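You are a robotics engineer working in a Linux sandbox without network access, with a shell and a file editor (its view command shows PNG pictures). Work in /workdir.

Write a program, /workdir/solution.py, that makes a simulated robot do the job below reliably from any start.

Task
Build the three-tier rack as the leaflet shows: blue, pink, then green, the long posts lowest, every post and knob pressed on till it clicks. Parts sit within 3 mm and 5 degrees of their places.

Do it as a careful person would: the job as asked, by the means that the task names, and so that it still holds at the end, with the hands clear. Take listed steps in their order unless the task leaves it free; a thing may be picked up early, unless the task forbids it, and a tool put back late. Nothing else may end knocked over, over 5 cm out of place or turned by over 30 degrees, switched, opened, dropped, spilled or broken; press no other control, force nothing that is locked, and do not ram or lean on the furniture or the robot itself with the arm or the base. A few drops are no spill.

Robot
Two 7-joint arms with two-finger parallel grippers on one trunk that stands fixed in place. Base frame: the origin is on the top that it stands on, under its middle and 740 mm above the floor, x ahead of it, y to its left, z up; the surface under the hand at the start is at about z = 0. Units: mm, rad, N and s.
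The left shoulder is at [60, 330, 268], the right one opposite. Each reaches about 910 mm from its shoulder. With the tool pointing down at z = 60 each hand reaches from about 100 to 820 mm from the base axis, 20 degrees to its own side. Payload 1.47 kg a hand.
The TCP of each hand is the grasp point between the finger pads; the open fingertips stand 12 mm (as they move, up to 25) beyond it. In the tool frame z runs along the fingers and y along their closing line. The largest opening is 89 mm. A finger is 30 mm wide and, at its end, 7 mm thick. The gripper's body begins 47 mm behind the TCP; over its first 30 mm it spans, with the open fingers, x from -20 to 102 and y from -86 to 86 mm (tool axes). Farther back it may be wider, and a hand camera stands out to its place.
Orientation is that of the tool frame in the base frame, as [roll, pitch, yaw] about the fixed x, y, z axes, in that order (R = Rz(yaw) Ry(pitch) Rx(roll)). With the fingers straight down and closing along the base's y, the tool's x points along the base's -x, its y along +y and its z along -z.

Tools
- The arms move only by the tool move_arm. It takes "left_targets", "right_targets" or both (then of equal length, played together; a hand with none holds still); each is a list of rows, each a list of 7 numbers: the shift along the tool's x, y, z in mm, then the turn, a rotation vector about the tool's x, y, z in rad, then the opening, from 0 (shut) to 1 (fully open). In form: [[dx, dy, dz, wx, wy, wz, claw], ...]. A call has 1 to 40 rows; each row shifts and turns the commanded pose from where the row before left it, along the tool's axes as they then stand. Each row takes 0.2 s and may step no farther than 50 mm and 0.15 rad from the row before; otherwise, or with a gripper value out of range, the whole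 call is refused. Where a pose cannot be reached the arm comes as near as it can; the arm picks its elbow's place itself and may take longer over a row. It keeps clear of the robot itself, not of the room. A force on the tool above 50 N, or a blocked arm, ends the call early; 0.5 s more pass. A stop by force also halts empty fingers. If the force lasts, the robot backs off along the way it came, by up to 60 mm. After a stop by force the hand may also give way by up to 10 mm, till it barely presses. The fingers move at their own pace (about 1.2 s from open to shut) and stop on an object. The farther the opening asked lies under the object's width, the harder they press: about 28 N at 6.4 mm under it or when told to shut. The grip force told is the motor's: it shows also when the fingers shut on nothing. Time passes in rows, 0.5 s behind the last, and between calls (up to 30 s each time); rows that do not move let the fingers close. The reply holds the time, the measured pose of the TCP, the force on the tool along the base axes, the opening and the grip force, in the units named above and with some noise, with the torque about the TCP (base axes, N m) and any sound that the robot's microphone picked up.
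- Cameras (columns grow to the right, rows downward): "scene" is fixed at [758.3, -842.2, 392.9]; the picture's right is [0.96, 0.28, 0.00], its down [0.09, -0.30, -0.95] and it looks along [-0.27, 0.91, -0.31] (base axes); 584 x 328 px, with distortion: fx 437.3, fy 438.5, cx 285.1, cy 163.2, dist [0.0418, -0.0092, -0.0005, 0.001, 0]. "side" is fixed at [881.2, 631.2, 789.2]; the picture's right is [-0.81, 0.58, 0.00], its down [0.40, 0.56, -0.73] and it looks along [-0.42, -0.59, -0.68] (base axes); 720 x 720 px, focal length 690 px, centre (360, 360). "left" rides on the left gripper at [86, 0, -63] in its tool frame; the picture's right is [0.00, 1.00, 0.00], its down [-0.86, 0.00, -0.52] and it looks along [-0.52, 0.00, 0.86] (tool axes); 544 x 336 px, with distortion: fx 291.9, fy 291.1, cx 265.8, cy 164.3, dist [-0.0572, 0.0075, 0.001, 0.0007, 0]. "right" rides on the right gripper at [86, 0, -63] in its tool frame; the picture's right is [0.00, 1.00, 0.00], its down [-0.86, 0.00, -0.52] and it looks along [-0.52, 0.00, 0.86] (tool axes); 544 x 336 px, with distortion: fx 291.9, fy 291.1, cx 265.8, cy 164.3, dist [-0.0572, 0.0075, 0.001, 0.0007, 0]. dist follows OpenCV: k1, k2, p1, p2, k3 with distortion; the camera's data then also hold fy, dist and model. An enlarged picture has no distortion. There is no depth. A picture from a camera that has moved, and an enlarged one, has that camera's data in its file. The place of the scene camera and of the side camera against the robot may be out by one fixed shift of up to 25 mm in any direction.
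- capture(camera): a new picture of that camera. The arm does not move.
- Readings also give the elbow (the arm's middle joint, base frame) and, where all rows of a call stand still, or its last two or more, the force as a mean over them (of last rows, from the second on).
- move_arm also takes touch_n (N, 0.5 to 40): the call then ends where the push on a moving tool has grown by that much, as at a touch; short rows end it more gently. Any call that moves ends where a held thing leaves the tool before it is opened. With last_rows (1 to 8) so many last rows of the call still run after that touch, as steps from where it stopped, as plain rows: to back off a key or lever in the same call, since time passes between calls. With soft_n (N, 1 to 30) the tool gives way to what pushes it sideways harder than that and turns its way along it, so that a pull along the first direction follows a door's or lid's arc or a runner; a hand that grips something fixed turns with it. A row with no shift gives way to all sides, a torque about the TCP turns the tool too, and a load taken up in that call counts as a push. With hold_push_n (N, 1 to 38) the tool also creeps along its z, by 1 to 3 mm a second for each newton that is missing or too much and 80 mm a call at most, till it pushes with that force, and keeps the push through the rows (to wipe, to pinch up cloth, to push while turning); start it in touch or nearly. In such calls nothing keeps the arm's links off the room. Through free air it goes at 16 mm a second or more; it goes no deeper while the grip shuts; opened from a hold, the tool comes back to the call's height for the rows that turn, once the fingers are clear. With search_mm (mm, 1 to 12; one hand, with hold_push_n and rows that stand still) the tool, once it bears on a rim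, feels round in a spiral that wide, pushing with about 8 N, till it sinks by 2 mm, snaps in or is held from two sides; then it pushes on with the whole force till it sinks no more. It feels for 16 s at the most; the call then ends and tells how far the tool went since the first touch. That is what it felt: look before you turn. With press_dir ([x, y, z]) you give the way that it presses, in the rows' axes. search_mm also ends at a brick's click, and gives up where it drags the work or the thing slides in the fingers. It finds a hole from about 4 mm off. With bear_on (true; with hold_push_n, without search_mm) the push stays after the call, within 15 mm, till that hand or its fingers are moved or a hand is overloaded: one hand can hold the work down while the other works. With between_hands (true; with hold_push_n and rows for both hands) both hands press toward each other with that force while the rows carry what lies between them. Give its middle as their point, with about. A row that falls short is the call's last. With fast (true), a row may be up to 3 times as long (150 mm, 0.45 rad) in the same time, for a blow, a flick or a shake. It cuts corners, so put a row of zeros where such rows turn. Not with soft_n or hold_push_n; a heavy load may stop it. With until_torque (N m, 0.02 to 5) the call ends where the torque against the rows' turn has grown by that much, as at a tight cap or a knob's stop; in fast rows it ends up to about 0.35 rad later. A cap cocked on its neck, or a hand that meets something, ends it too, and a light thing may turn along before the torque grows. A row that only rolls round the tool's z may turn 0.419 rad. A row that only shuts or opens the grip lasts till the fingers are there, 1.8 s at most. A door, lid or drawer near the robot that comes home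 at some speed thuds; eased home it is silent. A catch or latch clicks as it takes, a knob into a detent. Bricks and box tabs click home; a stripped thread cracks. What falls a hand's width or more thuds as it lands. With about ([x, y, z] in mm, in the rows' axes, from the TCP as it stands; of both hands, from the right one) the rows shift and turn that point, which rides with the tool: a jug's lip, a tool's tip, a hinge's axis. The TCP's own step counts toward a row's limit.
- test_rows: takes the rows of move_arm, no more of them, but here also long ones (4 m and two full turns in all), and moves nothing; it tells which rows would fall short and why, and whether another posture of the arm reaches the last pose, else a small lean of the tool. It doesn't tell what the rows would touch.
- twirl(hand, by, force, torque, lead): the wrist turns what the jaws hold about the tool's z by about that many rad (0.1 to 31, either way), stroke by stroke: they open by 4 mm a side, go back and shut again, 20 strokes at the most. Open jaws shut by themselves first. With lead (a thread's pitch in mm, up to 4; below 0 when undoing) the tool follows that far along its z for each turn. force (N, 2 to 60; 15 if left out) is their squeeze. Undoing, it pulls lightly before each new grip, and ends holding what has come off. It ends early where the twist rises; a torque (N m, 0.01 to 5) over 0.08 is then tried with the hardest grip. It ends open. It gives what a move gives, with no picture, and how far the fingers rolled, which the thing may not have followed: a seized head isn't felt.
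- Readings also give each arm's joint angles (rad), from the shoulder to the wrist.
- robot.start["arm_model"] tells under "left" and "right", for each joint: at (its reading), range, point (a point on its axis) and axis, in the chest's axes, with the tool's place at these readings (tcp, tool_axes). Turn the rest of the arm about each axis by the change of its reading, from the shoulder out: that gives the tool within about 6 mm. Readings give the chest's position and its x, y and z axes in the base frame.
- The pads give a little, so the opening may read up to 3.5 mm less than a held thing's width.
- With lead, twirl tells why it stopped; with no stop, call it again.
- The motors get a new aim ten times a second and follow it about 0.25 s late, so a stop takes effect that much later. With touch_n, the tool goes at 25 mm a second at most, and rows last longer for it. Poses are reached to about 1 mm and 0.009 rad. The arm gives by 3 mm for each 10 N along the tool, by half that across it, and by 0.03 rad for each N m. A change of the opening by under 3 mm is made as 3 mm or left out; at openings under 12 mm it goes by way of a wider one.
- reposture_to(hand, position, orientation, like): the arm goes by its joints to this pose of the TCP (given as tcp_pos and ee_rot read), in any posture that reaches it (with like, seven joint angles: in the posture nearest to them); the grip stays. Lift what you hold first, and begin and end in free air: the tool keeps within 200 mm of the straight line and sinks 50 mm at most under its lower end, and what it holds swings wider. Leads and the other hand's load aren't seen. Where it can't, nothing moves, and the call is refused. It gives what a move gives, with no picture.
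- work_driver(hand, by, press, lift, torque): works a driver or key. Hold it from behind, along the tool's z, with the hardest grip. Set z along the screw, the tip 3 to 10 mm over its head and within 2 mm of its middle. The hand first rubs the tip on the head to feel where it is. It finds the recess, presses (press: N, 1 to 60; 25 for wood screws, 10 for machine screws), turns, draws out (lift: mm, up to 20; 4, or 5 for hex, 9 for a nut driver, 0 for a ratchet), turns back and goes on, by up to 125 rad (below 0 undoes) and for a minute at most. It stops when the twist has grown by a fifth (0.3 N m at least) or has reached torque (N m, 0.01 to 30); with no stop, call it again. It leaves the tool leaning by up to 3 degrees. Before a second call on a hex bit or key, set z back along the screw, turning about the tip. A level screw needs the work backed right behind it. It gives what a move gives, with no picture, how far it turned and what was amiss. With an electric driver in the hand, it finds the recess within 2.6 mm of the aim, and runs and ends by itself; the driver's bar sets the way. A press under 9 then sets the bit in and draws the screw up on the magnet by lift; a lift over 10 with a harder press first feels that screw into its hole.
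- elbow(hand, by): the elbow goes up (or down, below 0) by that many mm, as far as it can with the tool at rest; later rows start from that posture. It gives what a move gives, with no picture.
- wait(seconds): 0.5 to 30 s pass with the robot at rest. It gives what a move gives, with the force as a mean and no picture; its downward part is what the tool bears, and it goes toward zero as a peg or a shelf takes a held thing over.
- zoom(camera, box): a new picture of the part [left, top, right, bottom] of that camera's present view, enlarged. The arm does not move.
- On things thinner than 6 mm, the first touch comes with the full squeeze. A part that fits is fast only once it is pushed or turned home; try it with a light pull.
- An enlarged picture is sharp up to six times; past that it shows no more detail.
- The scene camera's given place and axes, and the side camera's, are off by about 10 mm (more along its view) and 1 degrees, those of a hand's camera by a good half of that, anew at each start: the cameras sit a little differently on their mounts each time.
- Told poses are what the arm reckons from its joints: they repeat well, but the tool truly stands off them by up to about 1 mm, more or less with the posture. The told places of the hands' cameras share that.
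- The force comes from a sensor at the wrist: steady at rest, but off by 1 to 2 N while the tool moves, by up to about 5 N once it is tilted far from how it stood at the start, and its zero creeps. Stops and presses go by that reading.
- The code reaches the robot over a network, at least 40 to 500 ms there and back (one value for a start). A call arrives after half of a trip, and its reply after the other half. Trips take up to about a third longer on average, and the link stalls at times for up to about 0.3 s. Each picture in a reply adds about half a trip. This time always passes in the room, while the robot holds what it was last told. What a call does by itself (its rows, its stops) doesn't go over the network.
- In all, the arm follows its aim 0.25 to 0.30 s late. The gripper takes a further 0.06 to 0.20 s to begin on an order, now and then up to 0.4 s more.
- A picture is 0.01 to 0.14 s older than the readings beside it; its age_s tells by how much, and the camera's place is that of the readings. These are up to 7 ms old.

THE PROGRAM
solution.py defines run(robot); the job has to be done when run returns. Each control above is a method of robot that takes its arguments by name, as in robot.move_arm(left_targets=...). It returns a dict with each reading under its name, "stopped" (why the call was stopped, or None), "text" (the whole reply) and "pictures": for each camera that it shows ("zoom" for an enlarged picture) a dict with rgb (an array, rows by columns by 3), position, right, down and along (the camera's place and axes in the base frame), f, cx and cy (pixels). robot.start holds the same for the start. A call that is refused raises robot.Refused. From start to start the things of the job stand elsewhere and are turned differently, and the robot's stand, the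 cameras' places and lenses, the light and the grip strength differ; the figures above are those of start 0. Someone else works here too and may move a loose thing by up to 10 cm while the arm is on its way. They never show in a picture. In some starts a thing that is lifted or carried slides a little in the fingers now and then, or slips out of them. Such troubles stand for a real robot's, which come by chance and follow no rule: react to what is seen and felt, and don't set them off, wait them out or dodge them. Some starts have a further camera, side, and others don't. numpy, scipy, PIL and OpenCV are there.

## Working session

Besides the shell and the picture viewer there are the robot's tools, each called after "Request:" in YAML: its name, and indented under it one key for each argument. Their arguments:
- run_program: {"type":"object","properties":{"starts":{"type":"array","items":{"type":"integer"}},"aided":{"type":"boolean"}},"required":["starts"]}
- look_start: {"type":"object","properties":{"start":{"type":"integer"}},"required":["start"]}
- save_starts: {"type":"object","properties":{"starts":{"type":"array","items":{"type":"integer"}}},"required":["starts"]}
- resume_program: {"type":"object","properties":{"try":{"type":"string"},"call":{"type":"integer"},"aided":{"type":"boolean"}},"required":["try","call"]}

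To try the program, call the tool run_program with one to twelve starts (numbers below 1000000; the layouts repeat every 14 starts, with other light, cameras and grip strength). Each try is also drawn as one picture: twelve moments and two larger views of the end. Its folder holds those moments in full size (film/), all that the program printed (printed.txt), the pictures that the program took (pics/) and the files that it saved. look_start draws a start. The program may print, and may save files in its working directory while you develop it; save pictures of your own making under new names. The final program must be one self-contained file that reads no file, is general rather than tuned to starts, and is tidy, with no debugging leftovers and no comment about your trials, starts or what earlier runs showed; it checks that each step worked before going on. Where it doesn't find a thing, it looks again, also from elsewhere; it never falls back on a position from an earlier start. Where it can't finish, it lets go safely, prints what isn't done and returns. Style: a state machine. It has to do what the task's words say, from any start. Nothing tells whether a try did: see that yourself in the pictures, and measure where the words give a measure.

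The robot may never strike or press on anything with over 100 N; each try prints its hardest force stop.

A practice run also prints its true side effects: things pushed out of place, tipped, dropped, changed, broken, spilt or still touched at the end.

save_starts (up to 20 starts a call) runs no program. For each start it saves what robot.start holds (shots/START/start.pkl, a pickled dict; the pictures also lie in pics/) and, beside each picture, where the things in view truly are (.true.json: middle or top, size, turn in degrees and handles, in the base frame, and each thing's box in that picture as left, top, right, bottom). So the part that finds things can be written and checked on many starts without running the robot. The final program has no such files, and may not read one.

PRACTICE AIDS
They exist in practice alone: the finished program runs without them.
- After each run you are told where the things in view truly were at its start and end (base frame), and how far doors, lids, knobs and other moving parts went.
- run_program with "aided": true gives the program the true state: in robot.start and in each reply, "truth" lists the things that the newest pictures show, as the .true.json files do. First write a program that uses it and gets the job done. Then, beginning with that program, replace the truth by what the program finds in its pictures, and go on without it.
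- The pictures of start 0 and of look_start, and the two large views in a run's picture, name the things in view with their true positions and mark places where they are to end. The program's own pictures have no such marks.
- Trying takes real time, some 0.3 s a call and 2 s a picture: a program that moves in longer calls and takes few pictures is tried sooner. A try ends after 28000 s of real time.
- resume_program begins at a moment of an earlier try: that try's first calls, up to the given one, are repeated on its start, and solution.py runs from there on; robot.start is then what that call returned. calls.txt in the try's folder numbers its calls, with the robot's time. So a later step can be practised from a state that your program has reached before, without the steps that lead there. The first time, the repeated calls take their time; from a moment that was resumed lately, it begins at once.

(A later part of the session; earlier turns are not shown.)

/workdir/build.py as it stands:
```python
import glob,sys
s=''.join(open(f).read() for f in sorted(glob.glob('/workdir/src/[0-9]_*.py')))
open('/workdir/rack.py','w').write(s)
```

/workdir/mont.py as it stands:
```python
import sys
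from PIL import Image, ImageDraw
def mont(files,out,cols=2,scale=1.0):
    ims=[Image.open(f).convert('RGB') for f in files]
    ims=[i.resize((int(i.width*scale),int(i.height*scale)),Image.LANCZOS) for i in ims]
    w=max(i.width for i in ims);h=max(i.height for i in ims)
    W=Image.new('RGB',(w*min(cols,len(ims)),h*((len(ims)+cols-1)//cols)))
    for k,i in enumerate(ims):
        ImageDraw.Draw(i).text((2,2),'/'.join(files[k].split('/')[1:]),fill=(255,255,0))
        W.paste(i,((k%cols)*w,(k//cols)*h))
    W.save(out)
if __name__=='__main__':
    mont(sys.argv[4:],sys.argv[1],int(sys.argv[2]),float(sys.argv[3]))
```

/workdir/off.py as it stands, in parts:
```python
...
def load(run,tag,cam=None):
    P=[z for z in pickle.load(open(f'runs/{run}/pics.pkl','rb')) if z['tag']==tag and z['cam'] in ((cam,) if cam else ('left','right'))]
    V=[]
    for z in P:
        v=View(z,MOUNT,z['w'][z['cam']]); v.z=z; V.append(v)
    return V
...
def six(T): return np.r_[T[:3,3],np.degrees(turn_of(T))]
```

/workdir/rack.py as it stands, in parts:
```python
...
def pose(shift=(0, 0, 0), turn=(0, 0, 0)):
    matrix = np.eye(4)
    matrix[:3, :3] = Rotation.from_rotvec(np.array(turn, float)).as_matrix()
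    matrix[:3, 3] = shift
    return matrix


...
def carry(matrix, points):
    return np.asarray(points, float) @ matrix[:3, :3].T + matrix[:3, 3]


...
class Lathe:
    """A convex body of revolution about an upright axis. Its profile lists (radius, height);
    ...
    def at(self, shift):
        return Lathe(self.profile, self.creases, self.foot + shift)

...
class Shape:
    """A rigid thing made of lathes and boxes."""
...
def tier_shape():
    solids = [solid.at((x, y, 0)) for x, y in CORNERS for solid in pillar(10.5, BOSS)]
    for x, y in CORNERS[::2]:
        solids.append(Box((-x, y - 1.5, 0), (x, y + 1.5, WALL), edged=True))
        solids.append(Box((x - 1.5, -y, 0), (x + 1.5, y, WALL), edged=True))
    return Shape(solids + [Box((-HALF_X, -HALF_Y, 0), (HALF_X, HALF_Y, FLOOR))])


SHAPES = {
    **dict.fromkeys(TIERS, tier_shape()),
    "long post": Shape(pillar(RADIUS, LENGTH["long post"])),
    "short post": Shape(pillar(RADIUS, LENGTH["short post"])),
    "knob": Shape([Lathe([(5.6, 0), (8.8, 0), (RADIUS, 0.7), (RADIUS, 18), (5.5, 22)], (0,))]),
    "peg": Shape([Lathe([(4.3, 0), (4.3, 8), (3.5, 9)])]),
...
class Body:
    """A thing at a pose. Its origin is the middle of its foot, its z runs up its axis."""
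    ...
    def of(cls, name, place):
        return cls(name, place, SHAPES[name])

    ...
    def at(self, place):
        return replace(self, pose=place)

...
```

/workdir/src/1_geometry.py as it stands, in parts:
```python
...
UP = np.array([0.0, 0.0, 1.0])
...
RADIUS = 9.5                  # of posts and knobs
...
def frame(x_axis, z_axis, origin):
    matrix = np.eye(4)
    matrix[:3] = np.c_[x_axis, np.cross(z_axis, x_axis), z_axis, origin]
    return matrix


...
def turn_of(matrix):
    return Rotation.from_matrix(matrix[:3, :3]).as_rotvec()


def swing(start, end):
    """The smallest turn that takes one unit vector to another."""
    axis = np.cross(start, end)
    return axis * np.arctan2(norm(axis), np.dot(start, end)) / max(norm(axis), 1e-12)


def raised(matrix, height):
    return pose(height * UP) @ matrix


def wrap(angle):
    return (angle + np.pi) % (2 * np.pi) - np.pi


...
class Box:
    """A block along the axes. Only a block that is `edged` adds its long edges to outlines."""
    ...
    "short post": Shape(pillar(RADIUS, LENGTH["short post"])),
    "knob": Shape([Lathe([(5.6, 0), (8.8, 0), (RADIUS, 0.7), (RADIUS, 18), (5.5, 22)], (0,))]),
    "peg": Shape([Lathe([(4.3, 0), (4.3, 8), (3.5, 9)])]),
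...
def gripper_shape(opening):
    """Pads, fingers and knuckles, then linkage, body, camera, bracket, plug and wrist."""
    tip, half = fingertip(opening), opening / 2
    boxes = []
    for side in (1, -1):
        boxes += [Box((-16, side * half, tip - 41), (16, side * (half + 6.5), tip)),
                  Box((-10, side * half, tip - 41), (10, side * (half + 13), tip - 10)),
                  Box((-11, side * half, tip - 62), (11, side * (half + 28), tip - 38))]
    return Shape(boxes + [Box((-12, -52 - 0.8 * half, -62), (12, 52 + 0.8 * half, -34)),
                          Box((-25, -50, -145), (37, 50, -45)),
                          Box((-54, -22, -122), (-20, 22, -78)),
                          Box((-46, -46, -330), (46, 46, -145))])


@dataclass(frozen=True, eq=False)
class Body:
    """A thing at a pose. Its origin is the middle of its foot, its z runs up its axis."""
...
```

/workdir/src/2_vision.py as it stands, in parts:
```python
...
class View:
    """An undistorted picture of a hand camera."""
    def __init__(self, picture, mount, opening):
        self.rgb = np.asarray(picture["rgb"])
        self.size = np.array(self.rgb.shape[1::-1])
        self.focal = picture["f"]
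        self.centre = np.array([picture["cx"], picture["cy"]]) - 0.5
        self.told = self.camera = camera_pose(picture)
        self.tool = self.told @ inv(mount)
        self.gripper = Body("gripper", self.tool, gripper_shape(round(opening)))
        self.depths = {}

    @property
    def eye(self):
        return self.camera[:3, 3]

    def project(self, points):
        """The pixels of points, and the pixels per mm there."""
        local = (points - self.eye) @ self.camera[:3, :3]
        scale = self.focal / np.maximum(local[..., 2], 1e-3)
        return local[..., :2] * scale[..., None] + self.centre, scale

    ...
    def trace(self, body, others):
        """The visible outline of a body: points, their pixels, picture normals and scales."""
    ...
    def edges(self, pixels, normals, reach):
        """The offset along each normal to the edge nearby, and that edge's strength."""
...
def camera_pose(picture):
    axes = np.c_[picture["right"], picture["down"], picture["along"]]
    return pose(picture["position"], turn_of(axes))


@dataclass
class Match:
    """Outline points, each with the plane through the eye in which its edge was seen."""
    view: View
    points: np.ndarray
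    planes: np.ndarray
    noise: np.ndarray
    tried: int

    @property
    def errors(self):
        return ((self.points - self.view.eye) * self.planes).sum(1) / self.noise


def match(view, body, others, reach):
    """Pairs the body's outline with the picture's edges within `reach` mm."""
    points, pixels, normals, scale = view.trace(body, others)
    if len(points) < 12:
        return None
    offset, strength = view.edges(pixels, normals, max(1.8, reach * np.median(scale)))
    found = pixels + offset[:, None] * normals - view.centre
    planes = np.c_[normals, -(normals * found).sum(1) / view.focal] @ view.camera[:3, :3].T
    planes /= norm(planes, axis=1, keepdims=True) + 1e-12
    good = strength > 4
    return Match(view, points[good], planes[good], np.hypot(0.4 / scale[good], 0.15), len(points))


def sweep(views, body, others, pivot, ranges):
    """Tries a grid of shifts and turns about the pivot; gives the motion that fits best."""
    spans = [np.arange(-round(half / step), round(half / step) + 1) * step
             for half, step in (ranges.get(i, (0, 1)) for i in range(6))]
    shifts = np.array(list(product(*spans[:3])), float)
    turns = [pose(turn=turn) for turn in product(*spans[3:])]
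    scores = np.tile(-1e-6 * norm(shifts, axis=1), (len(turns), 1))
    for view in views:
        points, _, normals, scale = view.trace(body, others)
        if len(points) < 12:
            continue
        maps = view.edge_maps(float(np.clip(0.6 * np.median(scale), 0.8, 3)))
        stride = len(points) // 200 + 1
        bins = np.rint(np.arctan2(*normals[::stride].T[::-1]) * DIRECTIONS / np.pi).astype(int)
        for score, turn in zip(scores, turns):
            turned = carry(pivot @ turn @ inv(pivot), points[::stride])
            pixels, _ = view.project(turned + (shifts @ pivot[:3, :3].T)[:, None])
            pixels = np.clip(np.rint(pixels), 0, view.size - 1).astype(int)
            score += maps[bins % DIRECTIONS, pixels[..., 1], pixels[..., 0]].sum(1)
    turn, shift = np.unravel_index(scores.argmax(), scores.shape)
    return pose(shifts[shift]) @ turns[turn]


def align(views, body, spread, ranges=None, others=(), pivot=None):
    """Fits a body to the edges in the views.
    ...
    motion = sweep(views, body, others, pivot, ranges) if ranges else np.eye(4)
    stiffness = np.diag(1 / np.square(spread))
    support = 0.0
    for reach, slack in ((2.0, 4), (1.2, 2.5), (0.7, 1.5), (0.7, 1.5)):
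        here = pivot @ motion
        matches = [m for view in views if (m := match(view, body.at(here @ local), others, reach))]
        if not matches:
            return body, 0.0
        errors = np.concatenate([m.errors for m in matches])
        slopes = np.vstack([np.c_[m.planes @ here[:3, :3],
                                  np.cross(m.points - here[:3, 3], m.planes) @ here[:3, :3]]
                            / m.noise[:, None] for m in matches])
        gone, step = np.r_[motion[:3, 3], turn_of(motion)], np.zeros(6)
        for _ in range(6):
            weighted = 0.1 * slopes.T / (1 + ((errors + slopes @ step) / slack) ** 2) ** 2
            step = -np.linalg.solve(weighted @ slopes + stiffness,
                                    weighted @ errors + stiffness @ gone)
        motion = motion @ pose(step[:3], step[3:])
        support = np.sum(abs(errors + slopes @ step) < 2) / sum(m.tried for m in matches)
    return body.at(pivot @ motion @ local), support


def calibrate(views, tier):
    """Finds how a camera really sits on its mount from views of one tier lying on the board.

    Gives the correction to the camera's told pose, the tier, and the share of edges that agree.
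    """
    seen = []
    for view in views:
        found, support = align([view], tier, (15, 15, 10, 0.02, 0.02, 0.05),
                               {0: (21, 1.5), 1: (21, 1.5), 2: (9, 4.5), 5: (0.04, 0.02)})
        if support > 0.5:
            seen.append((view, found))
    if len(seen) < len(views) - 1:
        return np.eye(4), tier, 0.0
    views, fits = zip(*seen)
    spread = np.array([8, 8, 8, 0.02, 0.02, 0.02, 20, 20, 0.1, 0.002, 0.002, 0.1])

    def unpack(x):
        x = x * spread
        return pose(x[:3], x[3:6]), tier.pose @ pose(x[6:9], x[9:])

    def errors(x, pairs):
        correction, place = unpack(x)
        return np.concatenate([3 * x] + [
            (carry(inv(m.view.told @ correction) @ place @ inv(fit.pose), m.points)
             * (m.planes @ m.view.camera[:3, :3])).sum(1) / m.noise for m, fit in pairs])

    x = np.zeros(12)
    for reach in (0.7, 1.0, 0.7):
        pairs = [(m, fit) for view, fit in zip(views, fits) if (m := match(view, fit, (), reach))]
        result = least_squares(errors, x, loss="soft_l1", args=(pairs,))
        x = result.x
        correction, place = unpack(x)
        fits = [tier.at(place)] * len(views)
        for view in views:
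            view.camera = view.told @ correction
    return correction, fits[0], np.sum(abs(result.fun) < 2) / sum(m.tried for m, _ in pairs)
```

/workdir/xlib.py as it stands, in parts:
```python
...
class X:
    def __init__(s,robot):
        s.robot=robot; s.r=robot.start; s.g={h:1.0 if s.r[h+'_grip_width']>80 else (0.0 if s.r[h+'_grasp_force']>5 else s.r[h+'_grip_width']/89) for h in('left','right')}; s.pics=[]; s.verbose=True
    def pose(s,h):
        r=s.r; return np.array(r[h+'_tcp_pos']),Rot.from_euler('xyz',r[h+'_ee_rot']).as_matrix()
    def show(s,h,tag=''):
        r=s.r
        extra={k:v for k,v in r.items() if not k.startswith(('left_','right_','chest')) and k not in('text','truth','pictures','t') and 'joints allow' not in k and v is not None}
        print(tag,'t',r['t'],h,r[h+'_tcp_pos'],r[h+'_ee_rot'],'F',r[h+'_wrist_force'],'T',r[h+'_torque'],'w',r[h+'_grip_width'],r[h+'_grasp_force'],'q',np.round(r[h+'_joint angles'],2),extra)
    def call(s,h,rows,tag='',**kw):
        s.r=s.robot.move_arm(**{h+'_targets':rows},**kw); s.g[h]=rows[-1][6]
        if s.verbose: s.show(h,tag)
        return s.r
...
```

View /workdir/v/a.png

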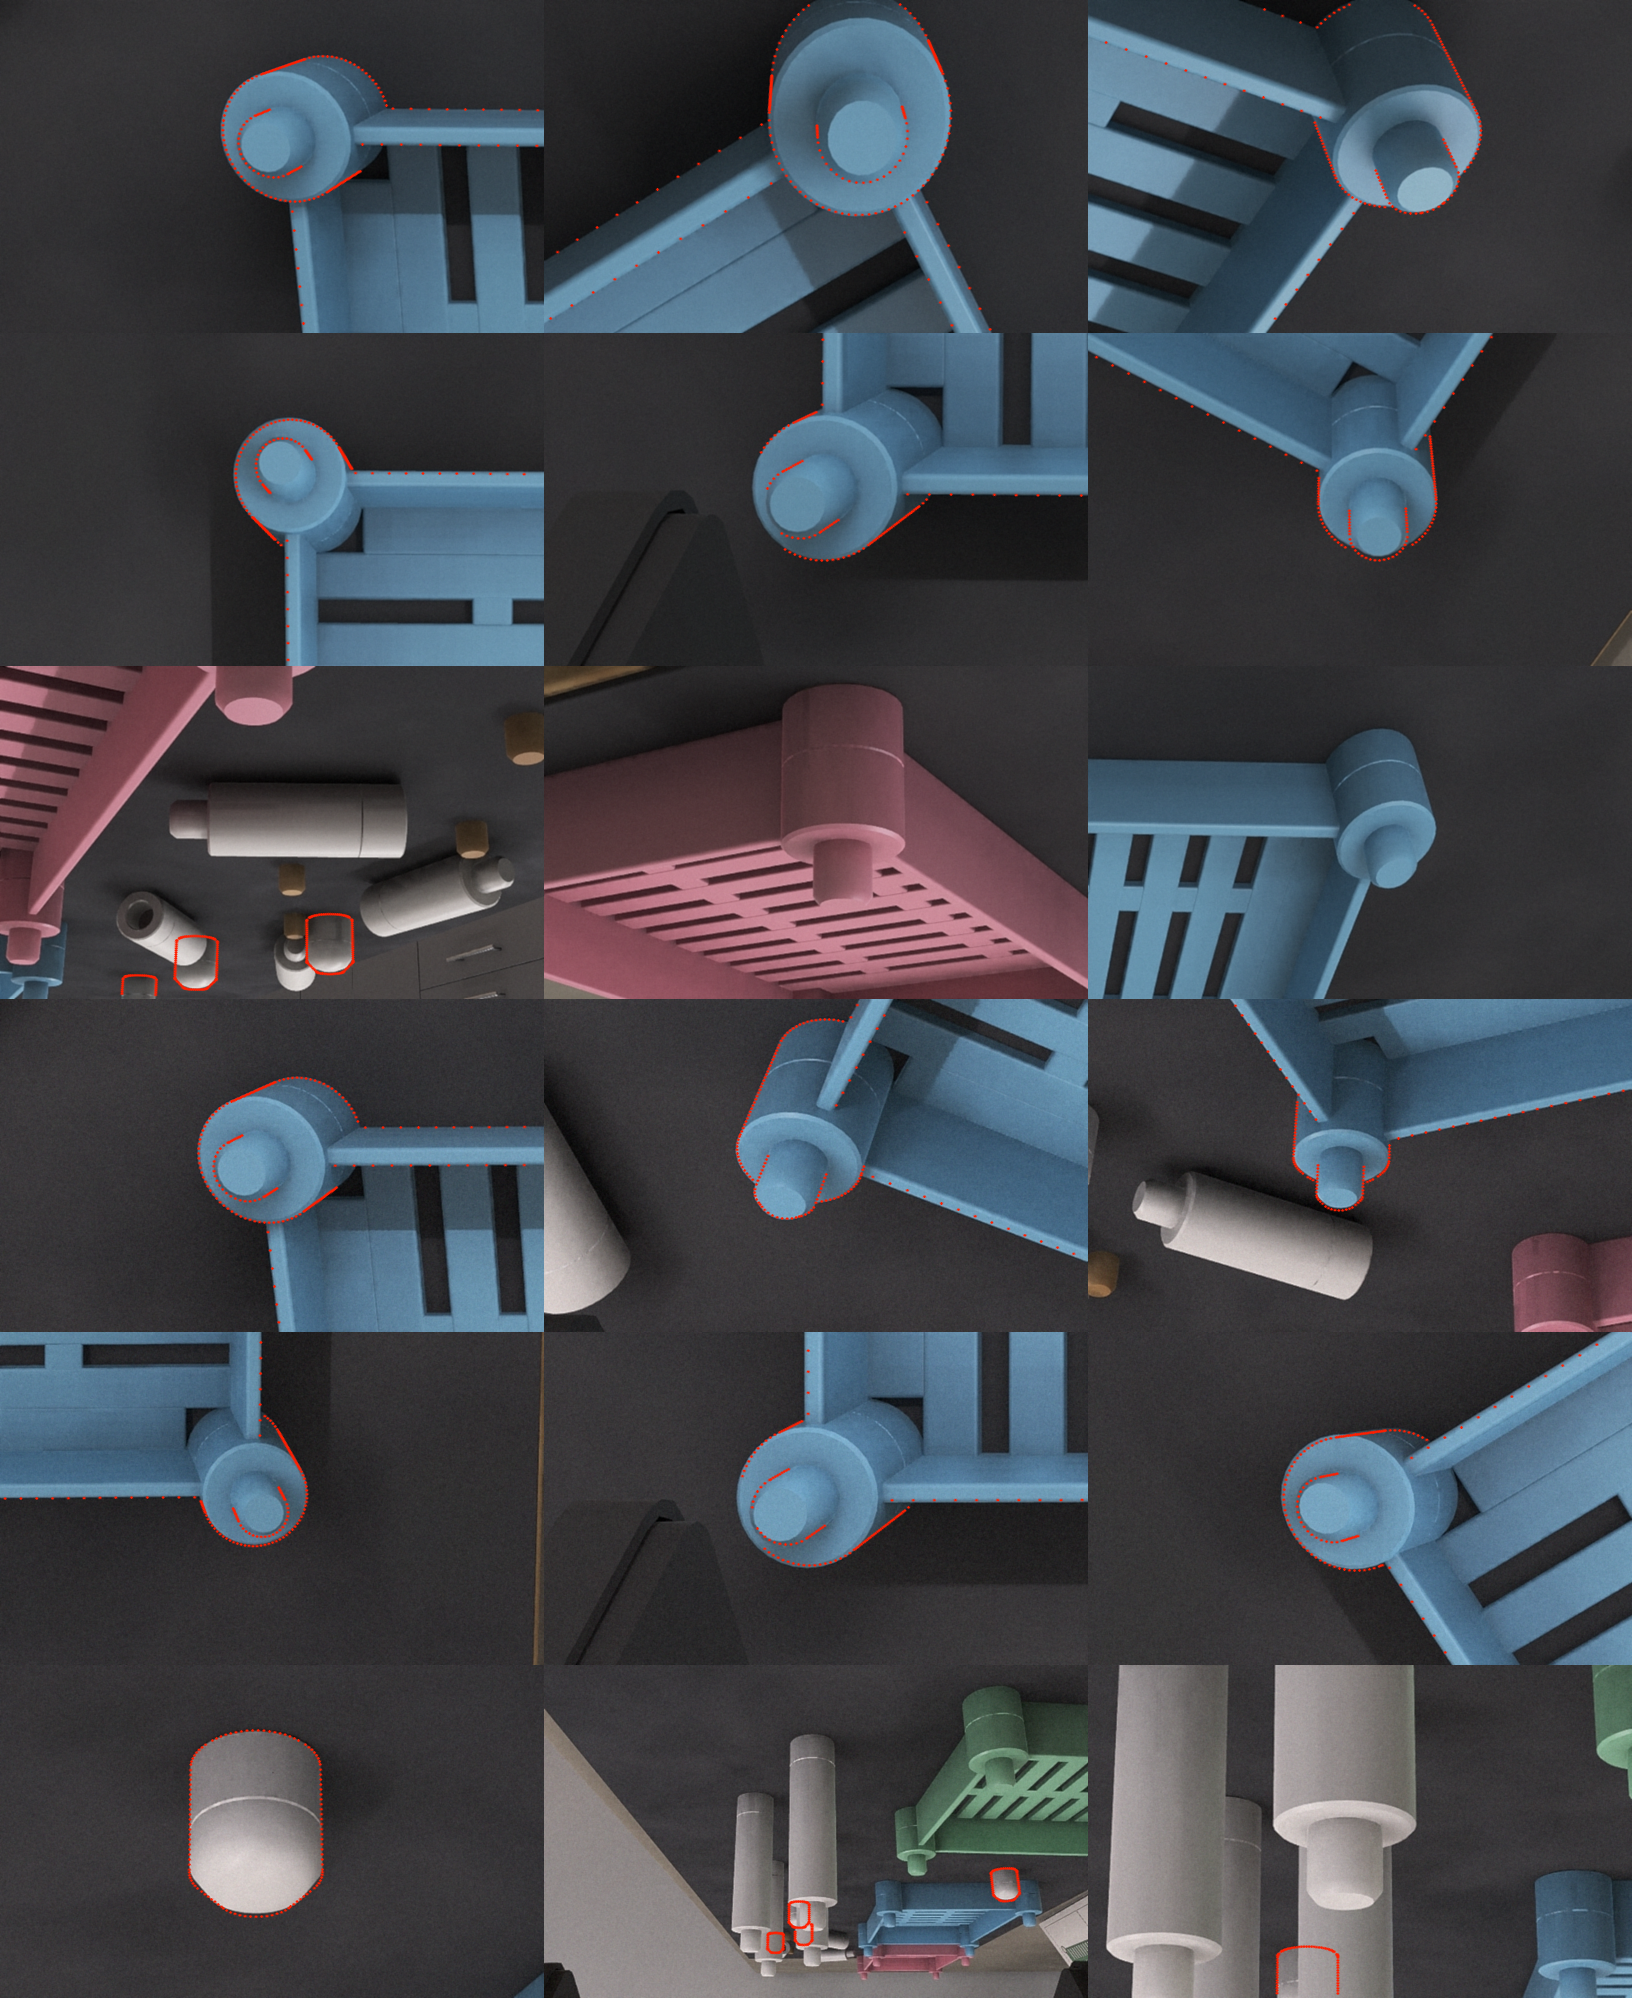

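```bash
cd /workdir && python3 - <<'E'
s=open('src/2_vision.py').read()
s=s.replace('''        self.focal = picture["f"]
''','''        self.told_focal = self.focal = picture["f"]
''')
s=s.replace('''    @property
    def eye(self):''','''    def correct(self, error):
        """Allows for the camera's error: its shift and turn on the mount, and its lens."""
        self.camera = self.told @ pose(error[:3], error[3:6])
        self.focal = self.told_focal * (1 + error[6])
        return self

    @property
    def eye(self):''')
a=s.index('@dataclass\nclass Match'); b=s.index('def sweep')
s=s[:a]+'''@dataclass
class Match:
    """Outline points, each with the pixel and the normal of the edge found for it."""
    view: View
    points: np.ndarray
    pixels: np.ndarray
    normals: np.ndarray
    noise: np.ndarray
    tried: int

    def errors(self, motion):
        """How far the moved points lie from their edges, in units of the noise."""
        pixels, _ = self.view.project(carry(motion, self.points))
        return ((pixels - self.pixels) * self.normals).sum(1) / self.noise


def match(view, body, others, reach):
    """Pairs the body's outline with the picture's edges within `reach` mm."""
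    points, pixels, normals, scale = view.trace(body, others)
    if len(points) < 12:
        return None
    offset, strength = view.edges(pixels, normals, max(1.8, reach * np.median(scale)))
    good = strength > 4
    return Match(view, points[good], (pixels + offset[:, None] * normals)[good], normals[good],
                 np.hypot(0.4, 0.15 * scale[good]), len(points))


'''+s[b:]
a=s.index('        errors = np.concatenate([m.errors for'); b=s.index('        gone, step')
s=s[:a]+'''        nudges = [here @ pose(d[:3], d[3:]) @ inv(here) for d in 1e-4 * np.eye(7, 6, -1)]
        errors, *nudged = (np.concatenate([m.errors(nudge) for m in matches]) for nudge in nudges)
        slopes = (nudged - errors).T / 1e-4
'''+s[b:]
a=s.index('def calibrate')
s=s[:a]+'''def calibrate(views, tier):
    """Finds a camera's error from its views of one tier that lies on the board.

    Gives that error, the tier, and the share of its outline that was found.
    """
    seen = []
    for view in views:
        found, support = align([view], tier, (15, 15, 10, 0.02, 0.02, 0.05),
                               {0: (21, 1.5), 1: (21, 1.5), 2: (9, 4.5), 5: (0.04, 0.02)})
        if support > 0.5:
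            seen.append((view, found))
    if len(seen) < len(views) - 1:
        return np.zeros(7), tier, 0.0
    views, fits = zip(*seen)
    spread = np.array([8, 8, 8, 0.02, 0.02, 0.02, 0.02, 20, 20, 0.1, 0.002, 0.002, 0.1])

    def adopt(x):
        x = x * spread
        for view in views:
            view.correct(x[:7])
        return tier.at(tier.pose @ pose(x[7:10], x[10:]))

    def errors(x, pairs):
        place = adopt(x).pose
        return np.concatenate([3 * x] + [m.errors(place @ inv(fit.pose)) for m, fit in pairs])

    x = np.zeros(len(spread))
    for reach in (0.7, 1.0, 0.7):
        pairs = [(m, fit) for view, fit in zip(views, fits) if (m := match(view, fit, (), reach))]
        result = least_squares(errors, x, loss="soft_l1", args=(pairs,))
        x = result.x
        fits = [adopt(x)] * len(views)
    return (x * spread)[:7], fits[0], np.sum(abs(result.fun) < 2) / sum(m.tried for m, _ in pairs)

'''
open('src/2_vision.py','w').write(s)
E
python3 build.py
cat > t3.py <<'E'
from off import *
import rack
ims=[]
for h in('left','right'):
  for W in(22,23,23.5,24):
    rack.WALL=W; SHAPES['blue']=tier_shape()
    V=load('004_start7','wide',h); t=time.time()
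    c,T,s=calibrate(V,Body.of('blue',pose((415,40,12),(0,0,np.pi/2+.02))))
    print(h,W,c*[1,1,1,100,100,100,100],six(T.pose),s,time.time()-t)
    Z=sum([load('004_start7','c%d'%k,h) for k in range(4)],[])
    for v in Z: v.correct(c)
    T2,s=align(Z,T,(5,5,5,.1,.1,.1)); print('   ',six(T2.pose),s,np.mean([align([z],T2,(1,1,.01,.0001,.0001,.0001))[1] for z in Z]))
v=load('004_start7','part','right')[0].correct(c)
for h1 in(16,16.5,17,17.5,18):
    print(h1,[ '%.2f'%np.mean(np.minimum(abs(match(v,align([v],Body('k',pose((542,27,12)),Shape([Lathe([(8.8,0),(9.5,.7),(9.5,h1),(r,22)])])),(3,3,.3,.001,.001,.001))[0],(),.7).errors(np.eye(4))),2)) for r in(4,4.5,5,5.5,6,6.5)])
E
python3 t3.py
```

```text
left 22 [-5.2   2.24  7.17  0.16  0.22 -0.82 -0.  ] [409.97  45.11  12.63   0.1    0.14  90.1 ] 0.847531847133758 1.9698429107666016
    [409.86  45.3   11.8    0.18  -0.02  90.06] 0.7431140015302219 0.9191390962836766
left 23 [-5.24  2.21  7.25  0.14  0.24 -0.83 -0.05] [409.98  45.11  12.21   0.09   0.09  90.11] 0.8448 1.9953818321228027
    [409.9   45.33  11.62   0.14  -0.13  90.07] 0.7347372488408037 0.9175848467410466
left 23.5 [-5.27  2.14  7.34  0.11  0.25 -0.82 -0.11] [410.    45.1   12.03   0.07   0.07  90.1 ] 0.8423169750603379 2.0791056156158447
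    [409.89  45.31  11.76   0.14  -0.04  90.07] 0.703739585351676 0.8385688108851226
left 24 [-5.26  2.12  7.48  0.09  0.24 -0.83 -0.21] [410.    45.11  11.99   0.06   0.07  90.11] 0.8382531338455318 2.091353416442871
    [409.89  45.29  11.91   0.12  -0.01  90.08] 0.7049084534476042 0.8184493118096641
right 22 [-0.76 -0.47 -1.61 -0.12  1.09 -0.13  0.19] [410.04  44.63  12.63   0.08  -0.    90.15] 0.8556 2.1056697368621826
    [410.11  44.67  11.95  -0.02  -0.02  90.13] 0.782185628742515 0.9219231950798359
right 23 [-0.74 -0.58 -1.29 -0.16  1.08 -0.08  0.04] [410.05  44.64  12.23   0.06   0.    90.13] 0.8565656565656565 2.0391736030578613
    [410.13  44.67  11.66  -0.03  -0.06  90.11] 0.7688536953242836 0.9133730161609276
right 23.5 [-0.72 -0.61 -1.2  -0.17  1.07 -0.05 -0.01] [410.05  44.65  12.04   0.04  -0.01  90.11] 0.8561034761519806 2.102252721786499
    [410.14  44.67  11.7   -0.04  -0.09  90.09] 0.7155286551919803 0.8318673851358399
right 24 [-0.71 -0.64 -1.09 -0.2   1.07 -0.04 -0.1 ] [410.06  44.64  12.     0.03  -0.01  90.1 ] 0.8507523383489223 2.078075647354126
    [410.14  44.66  12.     0.04  -0.06  90.09] 0.6996197718631179 0.8159057268074638
16 ['0.59', '0.54', '0.73', '0.77', '0.75', '0.60']
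16.5 ['0.66', '0.63', '0.69', '0.73', '0.71', '0.53']
17 ['0.52', '0.52', '0.56', '0.57', '0.53', '0.46']
17.5 ['0.66', '0.58', '0.54', '0.56', '0.58', '0.58']
18 ['0.80', '0.69', '0.65', '0.66', '0.76', '0.71']
```

```bash
cd /workdir && python3 - <<'E'
s=open('src/2_vision.py').read()
s=s.replace('self.told_focal = self.focal','self.focal').replace('''        self.focal = self.told_focal * (1 + error[6])
''','').replace("its shift and turn on the mount, and its lens.","its shift and turn on the mount.").replace('error[3:6]','error[3:]')
s=s.replace('np.zeros(7), tier','np.zeros(6), tier').replace('0.02, 0.02, 0.02, 0.02, 20, 20, 0.1,','0.02, 0.02, 0.02, 20, 20, 0.2,').replace('x[:7]','x[:6]').replace('pose(x[7:10], x[10:])','pose(x[6:9], x[9:])').replace('spread)[:7]','spread)[:6]')
open('src/2_vision.py','w').write(s)
s=open('src/1_geometry.py').read()
s=s.replace('(RADIUS, 18), (5.5, 22)','(RADIUS, 17), (5.5, 22)')
s=s.replace('''    """Pads, fingers and knuckles, then linkage, body, camera, bracket, plug and wrist."""''','''    """Pads, fingers and knuckles, then linkage, body, plug and wrist."""''')
s=s.replace('''@dataclass(frozen=True, eq=False)
class Body''','''CAMERA_BOXES = [Box((68, -14, -102), (103, 14, -45)), Box((30, -14, -115), (85, 14, -70))]


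@dataclass(frozen=True, eq=False)
class Body''')
open('src/1_geometry.py','w').write(s)
E
cat > src/4_arms.py <<'E'

# ------------------------------------------------------------------------------------ arms

WIDEST = 89.0                 # opening of the gripper
CAMERA_SLANT = 0.544          # between the camera's and the tool's axis


class Trouble(Exception):
    """A step did not work out."""


def hanging(point, yaw, tilt=(0, 0, 0)):
    """The tool pointing down, its camera toward the yaw, then tilted."""
    return pose(point, tilt) @ pose(turn=yaw * UP) @ pose(turn=(np.pi, 0, 0))


def yaw_and_tilt(tool):
    tilt = swing(-UP, tool[:3, 2])
    heading = carry(pose(turn=-tilt), tool[:3, 0])
    return np.arctan2(heading[1], heading[0]), tilt


class Link:
    """The robot and its latest readings."""

    def __init__(self, robot):
        self.robot, self.reading = robot, robot.start

    def act(self, control, **arguments):
        try:
            reply = getattr(self.robot, control)(**arguments)
        except self.robot.Refused as refusal:
            raise Trouble(f"{control} was refused: {refusal}") from refusal
        if "left_tcp_pos" in reply:
            self.reading = reply
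        return reply


class Arm:
    """One arm with its gripper and its camera. `aim` follows the commanded pose; `load` is the
    thing in the fingers, with its pose in the tool's frame."""

    def __init__(self, link, side):
        self.link, self.side = link, side
        self.sign = 1 if side == "left" else -1
        start = link.robot.start
        self.shoulder = np.add(start["arm_model"][side]["point"][0], start["chest position"])
        self.aim, self.claw, self.load = self.tool, 1.0, None
        self.lens = link.act("capture", camera=side)["pictures"][side]
        self.mount = inv(self.tool) @ camera_pose(self.lens)
        self.camera_error = np.zeros(6)
        self.home = hanging((420, 470 * self.sign, 320), 0)

    def read(self, name):
        return np.array(self.link.reading[f"{self.side}_{name}"], float)

    @property
    def tool(self):
        turn = Rotation.from_euler("xyz", self.read("ee_rot")).as_rotvec()
        return pose(self.read("tcp_pos"), turn)

    @property
    def force(self):
        return self.read("wrist_force")

    @property
    def width(self):
        return float(self.read("grip_width"))

    def bearing(self, tool):
        x, y, _ = tool[:3, 3] - self.shoulder
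        return np.arctan2(y, x)

    def twist(self, tool):
        """About how far the last joint stands from the middle of its range at this pose."""
        return wrap(yaw_and_tilt(tool)[0] - self.bearing(tool))

    def line(self, start, end, stride=45.0):
        """Poses along a straight way that begins and ends gently and never winds the wrist up."""
        ends = np.array([np.r_[tool[:3, 3], self.bearing(tool) + self.twist(tool),
                               yaw_and_tilt(tool)[1]] for tool in (start, end)])
        joint = self.sign * self.read("joint angles")[6]
        for row, tool in zip(ends, (start, end)):
            if norm(turn_of(inv(tool) @ self.aim)) < 0.01:
                row[3] += 2 * np.pi * round((joint - self.twist(tool)) / (2 * np.pi))
        way = ends[1] - ends[0]
        count = int(np.ceil(max(norm(way[:3]) / stride, np.hypot(way[3], norm(way[4:])) / 0.115)))
        pace = np.r_[0.5, np.ones(count - 1), 0.5] if count > 1 else np.ones(count)
        return [hanging(p[:3], p[3], p[4:])
                for p in ends[0] + np.outer(pace.cumsum() / max(count, 1), way)]

    def rows(self, poses):
        steps = [inv(a) @ b for a, b in zip([self.aim] + poses, poses)]
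        rows = [[*step[:3, 3].tolist(), *turn_of(step).tolist(), self.claw] for step in steps]
        return {f"{self.side}_targets": rows}

    def play(self, poses, **options):
        """Moves through the poses; tells whether something stopped the arm on the way."""
        for first in range(0, len(poses), 40):
            batch = poses[first:first + 40]
            stopped = self.link.act("move_arm", **self.rows(batch), **options)["stopped"]
            self.aim = self.tool if stopped else batch[-1]
            if stopped:
                return stopped
        return None

    def follow(self, poses):
        """Moves through free air and makes sure that the tool has arrived."""
        goal = (poses or [self.aim])[-1]
        for _ in range(3):
            if stopped := self.play(poses + [goal]):
                raise Trouble(f"the {self.side} arm was stopped: {stopped}")
            miss = inv(self.tool) @ goal
            if norm(miss[:3, 3]) < 2 and norm(turn_of(miss)) < 0.02:
                return
            self.rest()
            poses = self.line(self.aim, goal)
        raise Trouble(f"the {self.side} arm does not get to its goal")

    def go(self, goal, stride=45.0):
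        self.follow(self.line(self.aim, goal, stride))

    def feel(self, goal, stride=5.0, force=5.0):
        """Moves slowly until a touch; gives the distance that is left."""
        self.play(self.line(self.aim, goal, stride), touch_n=force)
        return norm(self.tool[:3, 3] - goal[:3, 3])

    def nudge(self, shift, **options):
        return self.play(self.line(self.aim, pose(shift) @ self.aim, 15.0), **options)

    def rest(self):
        """Lets the arm settle in free air, where it stands at its commanded pose."""
        self.link.act("wait", seconds=0.5)
        self.aim = self.tool

    def grip(self, opening):
        self.claw = opening / WIDEST
        self.play([self.aim])

    def reaches(self, *goals):
        poses, last = [], self.aim
        for goal in goals:
            poses += self.line(last, goal)[::-3][::-1]
            last = goal
        reply = self.link.act("test_rows", **self.rows(poses or [last]))
        return not any("fall short" in key and value for key, value in reply.items())

    def viewpoint(self, point, yaw, slant, distance):
        """The tool's pose from which the camera looks at a point, slanted off the vertical."""
        tool = hanging(point, yaw) @ pose(turn=(0, CAMERA_SLANT - slant, 0))
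        return tool @ pose(-carry(self.mount, distance * UP))

    def look(self, point=None, times=1.0):
        """A picture of the whole view, or an enlarged one around a point."""
        size = np.array(np.shape(self.lens["rgb"])[1::-1])
        middle, half = size / 2, size / 2 / times
        if point is not None:
            error = pose(self.camera_error[:3], self.camera_error[3:])
            local = carry(inv(self.tool @ self.mount @ error), point)
            middle = self.lens["f"] * local[:2] / local[2] + (self.lens["cx"], self.lens["cy"])
        middle = np.clip(middle, half, size - half)
        box = np.rint(np.r_[middle - half, middle + half]).astype(int).tolist()
        picture = self.link.act("zoom", camera=self.side, box=box)["pictures"]["zoom"]
        return View(picture, self.mount, self.width).correct(self.camera_error)

E
python3 build.py
cat > dev.py <<'E'
"""Development wrapper: logs calls and views of rack.py."""
import sys,pickle,time,numpy as np
sys.path.insert(0,'/workdir')
np.set_printoptions(precision=2,suppress=True,linewidth=220)
class Log:
    def __init__(s,rack,robot):
        s.f=open('log.txt','w'); s.views=[]; s.tag=''; s.t0=time.time(); s.truth=None
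        act=rack.Link.act; look=rack.Arm.look
        def act2(self,control,**a):
            r=act(self,control,**a)
            if r.get('truth') is not None: s.truth=r['truth']
            if 'left_tcp_pos' in r:
                h=a.get('hand') or ('left' if 'left_targets' in a else 'right')
                ex={k:v for k,v in r.items() if not k.startswith(('left_','right_','chest')) and k not in('text','truth','pictures','t') and 'joints allow' not in k and v is not None}
                o={k:v for k,v in a.items() if 'targets' not in k}
                fr=sys._getframe(1); names=[]
                while fr and fr.f_code.co_name!='run': names.append(fr.f_code.co_name); fr=fr.f_back
                s.say(' t%.1f'%r['t'],h[0],'<'.join(names[:4]).replace('play<',''),len(a.get(h+'_targets',[])),o or '',r[h+'_tcp_pos'],r[h+'_ee_rot'],'F',r[h+'_wrist_force'],'w',r[h+'_grip_width'],r[h+'_grasp_force'],'q',np.round(r[h+'_joint angles'],1).tolist(),'e',r[h+'_elbow'][2],ex or '')
            elif control=='test_rows':
                ex={k:v for k,v in r.items() if 'short' in k}
                if ex: s.say(' test',str(ex)[:200])
            return r
        def look2(self,*a,**k):
            v=look(self,*a,**k)
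            s.views.append(dict(rgb=v.rgb,f=v.focal,cx=v.centre[0]+.5,cy=v.centre[1]+.5,position=v.told[:3,3],right=v.told[:3,0],down=v.told[:3,1],along=v.told[:3,2],mount=self.mount,width=self.width,error=self.camera_error,cam=self.side,tag=s.tag or sys._getframe(1).f_code.co_name,truth=s.truth))
            v.index=len(s.views)-1; s.say(' view',v.index,s.views[-1]['tag'],'tool-read',v.tool[:3,3]-self.tool[:3,3])
            return v
        rack.Link.act=act2; rack.Arm.look=look2
    def say(s,*a): print(*a,file=s.f,flush=True)
    def close(s):
        pickle.dump(s.views,open('views.pkl','wb')); print('real %.0f s, %d views'%(time.time()-s.t0,len(s.views)))
E
cat > solution.py <<'E'
import sys; sys.path.insert(0,'/workdir')
import rack,dev
from rack import *
def run(robot):
    L=dev.Log(rack,robot); link=Link(robot); arms=[Arm(link,'left'),Arm(link,'right')]
    B=[t for t in robot.start['truth'] if 'blue' in t['name']][0]['centre']
    try:
        for a in arms: a.go(a.home)
        for a in arms:
            L.tag='survey'
            for y,sl in((430,0),(330,.54),(240,0),(130,.54),(60,0)):
                a.go(a.viewpoint((440,y*a.sign,12),0,sl,410)); a.look()
            L.tag='cal'
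            for yaw,sl in((0,0),(-1.5,.54),(-.5,.8),(.5,.54),(1.6,.54)):
                a.go(a.viewpoint(B,(yaw-.2)*a.sign,sl,230 if sl<.7 else 260)); a.look()
            a.go(raised(a.aim,100)); a.go(a.home)
    finally: L.close()
E
```

```text
(no output)
```

Request:
run_program:
  starts: [40]
  aided: true

```text
start 40: the program crashed; ended at 17 s after 5 calls; force stops 0; side effects: none; picture: runs/006_start40/film.png
truly, at the start (base frame, mm): pink rack tier middle [390.0, 325.0, 30.0], turned 90.0 degrees; green rack tier middle [361.0, -329.0, 30.0], turned -8.0 degrees; long post middle [560.0, -105.0, 52.0], turned -90.0 degrees; long post middle [530.0, -165.0, 52.0], turned -90.0 degrees; long post middle [560.0, -225.0, 52.0], turned -90.0 degrees; long post middle [530.0, -285.0, 52.0], turned -90.0 degrees; short post middle [525.0, 153.0, 22.0], turned 129.0 degrees; short post middle [495.0, 238.0, 22.0], turned 43.0 degrees; short post middle [523.0, 317.0, 22.0], turned -21.0 degrees; short post middle [509.0, 109.0, 22.0], turned -102.0 degrees; rack knob middle [551.0, 49.0, 23.0], turned -93.0 degrees; rack knob middle [520.0, -107.0, 23.0], turned 74.0 degrees; rack knob middle [528.0, -67.0, 23.0], turned -72.0 degrees; rack knob middle [359.0, 194.0, 23.0], turned -151.0 degrees; blue rack tier middle [410.0, 45.0, 30.0], turned 90.0 degrees; black kit board middle [460.0, 45.0, 11.0], turned 90.0 degrees
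truly, at the end (base frame, mm): pink rack tier middle [390.0, 325.0, 30.0], turned 90.0 degrees; green rack tier middle [361.0, -329.0, 30.0], turned -8.0 degrees; long post middle [560.0, -105.0, 52.0], turned -90.0 degrees; long post middle [530.0, -165.0, 52.0], turned -90.0 degrees; long post middle [560.0, -225.0, 52.0], turned -90.0 degrees; long post middle [530.0, -285.0, 52.0], turned -90.0 degrees; short post middle [525.0, 153.0, 22.0], turned 129.0 degrees; short post middle [495.0, 238.0, 22.0], turned 43.0 degrees; short post middle [523.0, 317.0, 22.0], turned -21.0 degrees; short post middle [509.0, 109.0, 22.0], turned -102.0 degrees; rack knob middle [551.0, 49.0, 23.0], turned -93.0 degrees; rack knob middle [520.0, -107.0, 23.0], turned 74.0 degrees; rack knob middle [528.0, -67.0, 23.0], turned -72.0 degrees; rack knob middle [359.0, 194.0, 23.0], turned -151.0 degrees; blue t-shirt middle [235.0, -549.0, 28.0], its own corners (two of the hem, then the upper outer ends) [[298.0, -567.0, 2.0], [269.0, -480.0, 2.0], [239.0, -453.0, 1.0], [279.0, -631.0, 1.0]], the middle of its top edge [135.0, -528.0, 2.0], 20% lying open
real 14 s, 0 views
Traceback (most recent call last):
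  File "solution.py", line 12, in run
    a.go(a.viewpoint((440,y*a.sign,12),0,sl,410)); a.look()
    ~~~~^^^^^^^^^^^^^^^^^^^^^^^^^^^^^^^^^^^^^^^^^
  File "/workdir/rack.py", line 616, in go
    self.follow(self.line(self.aim, goal, stride))
    ~~~~~~~~~~~^^^^^^^^^^^^^^^^^^^^^^^^^^^^^^^^^^^
  File "/workdir/rack.py", line 607, in follow
    raise Trouble(f"the {self.side} arm was stopped: {stopped}")
rack.Trouble: the left arm was stopped: stopped in row 7 (left hand): the arm was blocked (upper arm on something outside); the commanded pose is now the measured one
```

```bash
cd /workdir && cat runs/006_start40/log.txt
```

```text
 t7.1 l follow<go 30  [420.0, 469.3, 320.3] [3.142, 0.002, 0.0] F [0.0, 0.3, -0.2] w 88.9 0.1 q [0.5, -0.4, -0.7, 2.1, -0.3, 1.4, -0.1] e 551.1 
 t13.8 r follow<go 30  [419.6, -469.8, 320.7] [-3.138, 0.0, 0.004] F [-0.2, 0.2, -0.1] w 88.9 0.1 q [-0.1, -0.3, -0.2, 2.1, -0.1, 1.4, -0.3] e 562.1 
 t17.0 l follow<go 7  [412.4, 427.8, 318.3] [-3.14, -0.527, -0.005] F [0.7, -0.9, -0.1] w 88.9 0.1 q [0.3, -0.9, -0.5, 2.6, -0.5, 0.9, 0.1] e 480.0 {'stopped': 'stopped in row 7 (left hand): the arm was blocked (upper arm on something outside); the commanded pose is now the measured one', 'the left upper arm leant on something, up to 61 N': '', 'hardest press of base, trunk or arm so far': '61 N', 'stops so far': 1, 'stopped in row 7 (left hand)': 'the arm was blocked (upper arm on something outside); the commanded pose is now the measured one'}
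```

View /workdir/runs/006_start40/film.png

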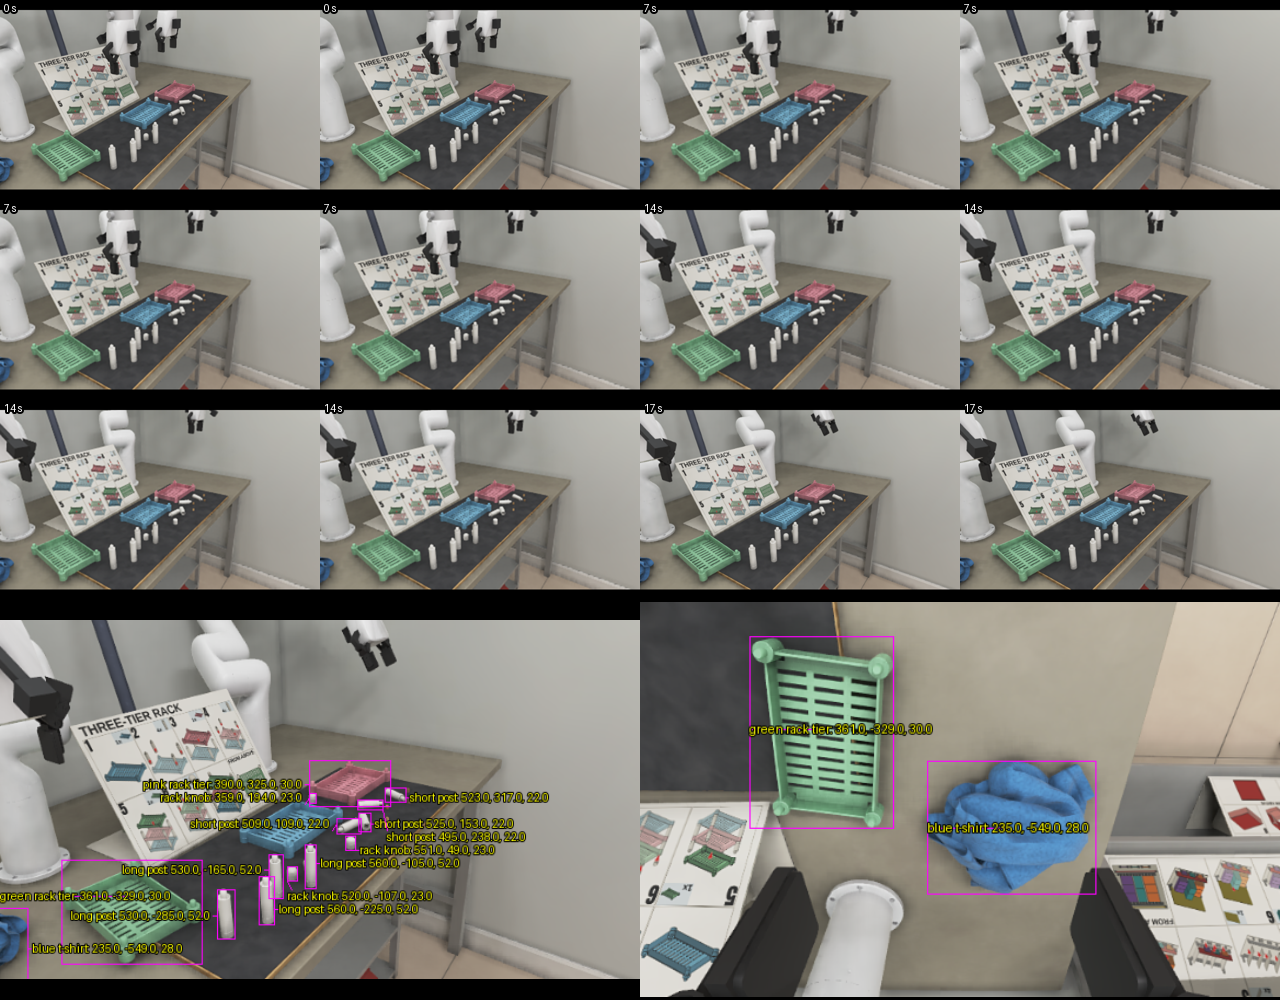

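```bash
cd /workdir && cat > t4.py <<'E'
from off import *
s=pickle.load(open('shots/0/start.pkl','rb')); M=s['arm_model']['left']
def fk(q):
    T=np.eye(4);P=[]
    for a,p,u,v in zip(M['at'],M['point'],M['axis'],q):
        P.append(carry(T,p)+[0,0,268]); T=T@pose(p)@pose(turn=np.array(u)*(v-a))@pose(-np.array(p))
    return np.array(P+[carry(T,M['tcp'])+[0,0,268]])
print(fk([0.3, -0.9, -0.5, 2.6, -0.5, 0.9, 0.1])); print(fk([0.5, -0.4, -0.7, 2.1, -0.3, 1.4, -0.1]))
def elbow(tool,sh=np.array([60,330,268.])):
    z=tool[:3,2]; w=tool[:3,3]-247*z-sh; side=w-z*(w@z); w=w-76*side/norm(side); d=norm(w)
    a=np.arcsin(w[2]/d)+np.arccos(np.clip((298**2+d*d-351**2)/(2*298*d),-1,1)); return sh[0]+298*np.cos(a)*w[0]/np.hypot(*w[:2])
print(elbow(hanging((412,428,318),0,(0,-.527,0))),elbow(hanging((420,470,320),0)),elbow(hanging((470,470,320),0)),elbow(hanging((445,420,290),0,(0,-.33,0))),elbow(hanging((445,250,290),0,(0,-.33,0))))
for x in (290,340,400): print([round(elbow(hanging((x,380,z),0))) for z in(43,100,150,200,250,300)])
E
python3 t4.py; python3 mont.py v/a.png 4 0.55 $(ls shots/{0,1,2,3,4,5,6,7,8,9,10,11,12,13}/pics/000_side.png 2>/dev/null | head -8)
```

```text
[[  60.    330.    268.  ]
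 [  60.    330.    268.  ]
 [-159.26  397.81  450.21]
 [-124.46  413.43  486.23]
 [ 226.39  426.81  495.67]
 [ 226.39  426.81  495.67]
 [ 339.19  424.73  446.2 ]
 [ 410.5   434.19  314.8 ]]
[[ 60.   330.   268.  ]
 [ 60.   330.   268.  ]
 [-40.1  384.66 537.94]
 [  8.54 396.66 553.51]
 [355.21 453.03 555.59]
 [355.21 453.03 555.59]
 [426.64 463.92 455.82]
 [420.27 469.32 306.25]]
-93.23850789886481 22.053121938039055 65.91014177034494 -37.28863161915943 -40.84940032506822
[-5, -76, -109, -123, -127, -124]
[52, -12, -48, -69, -79, -80]
[106, 53, 19, -4, -18, -22]
```

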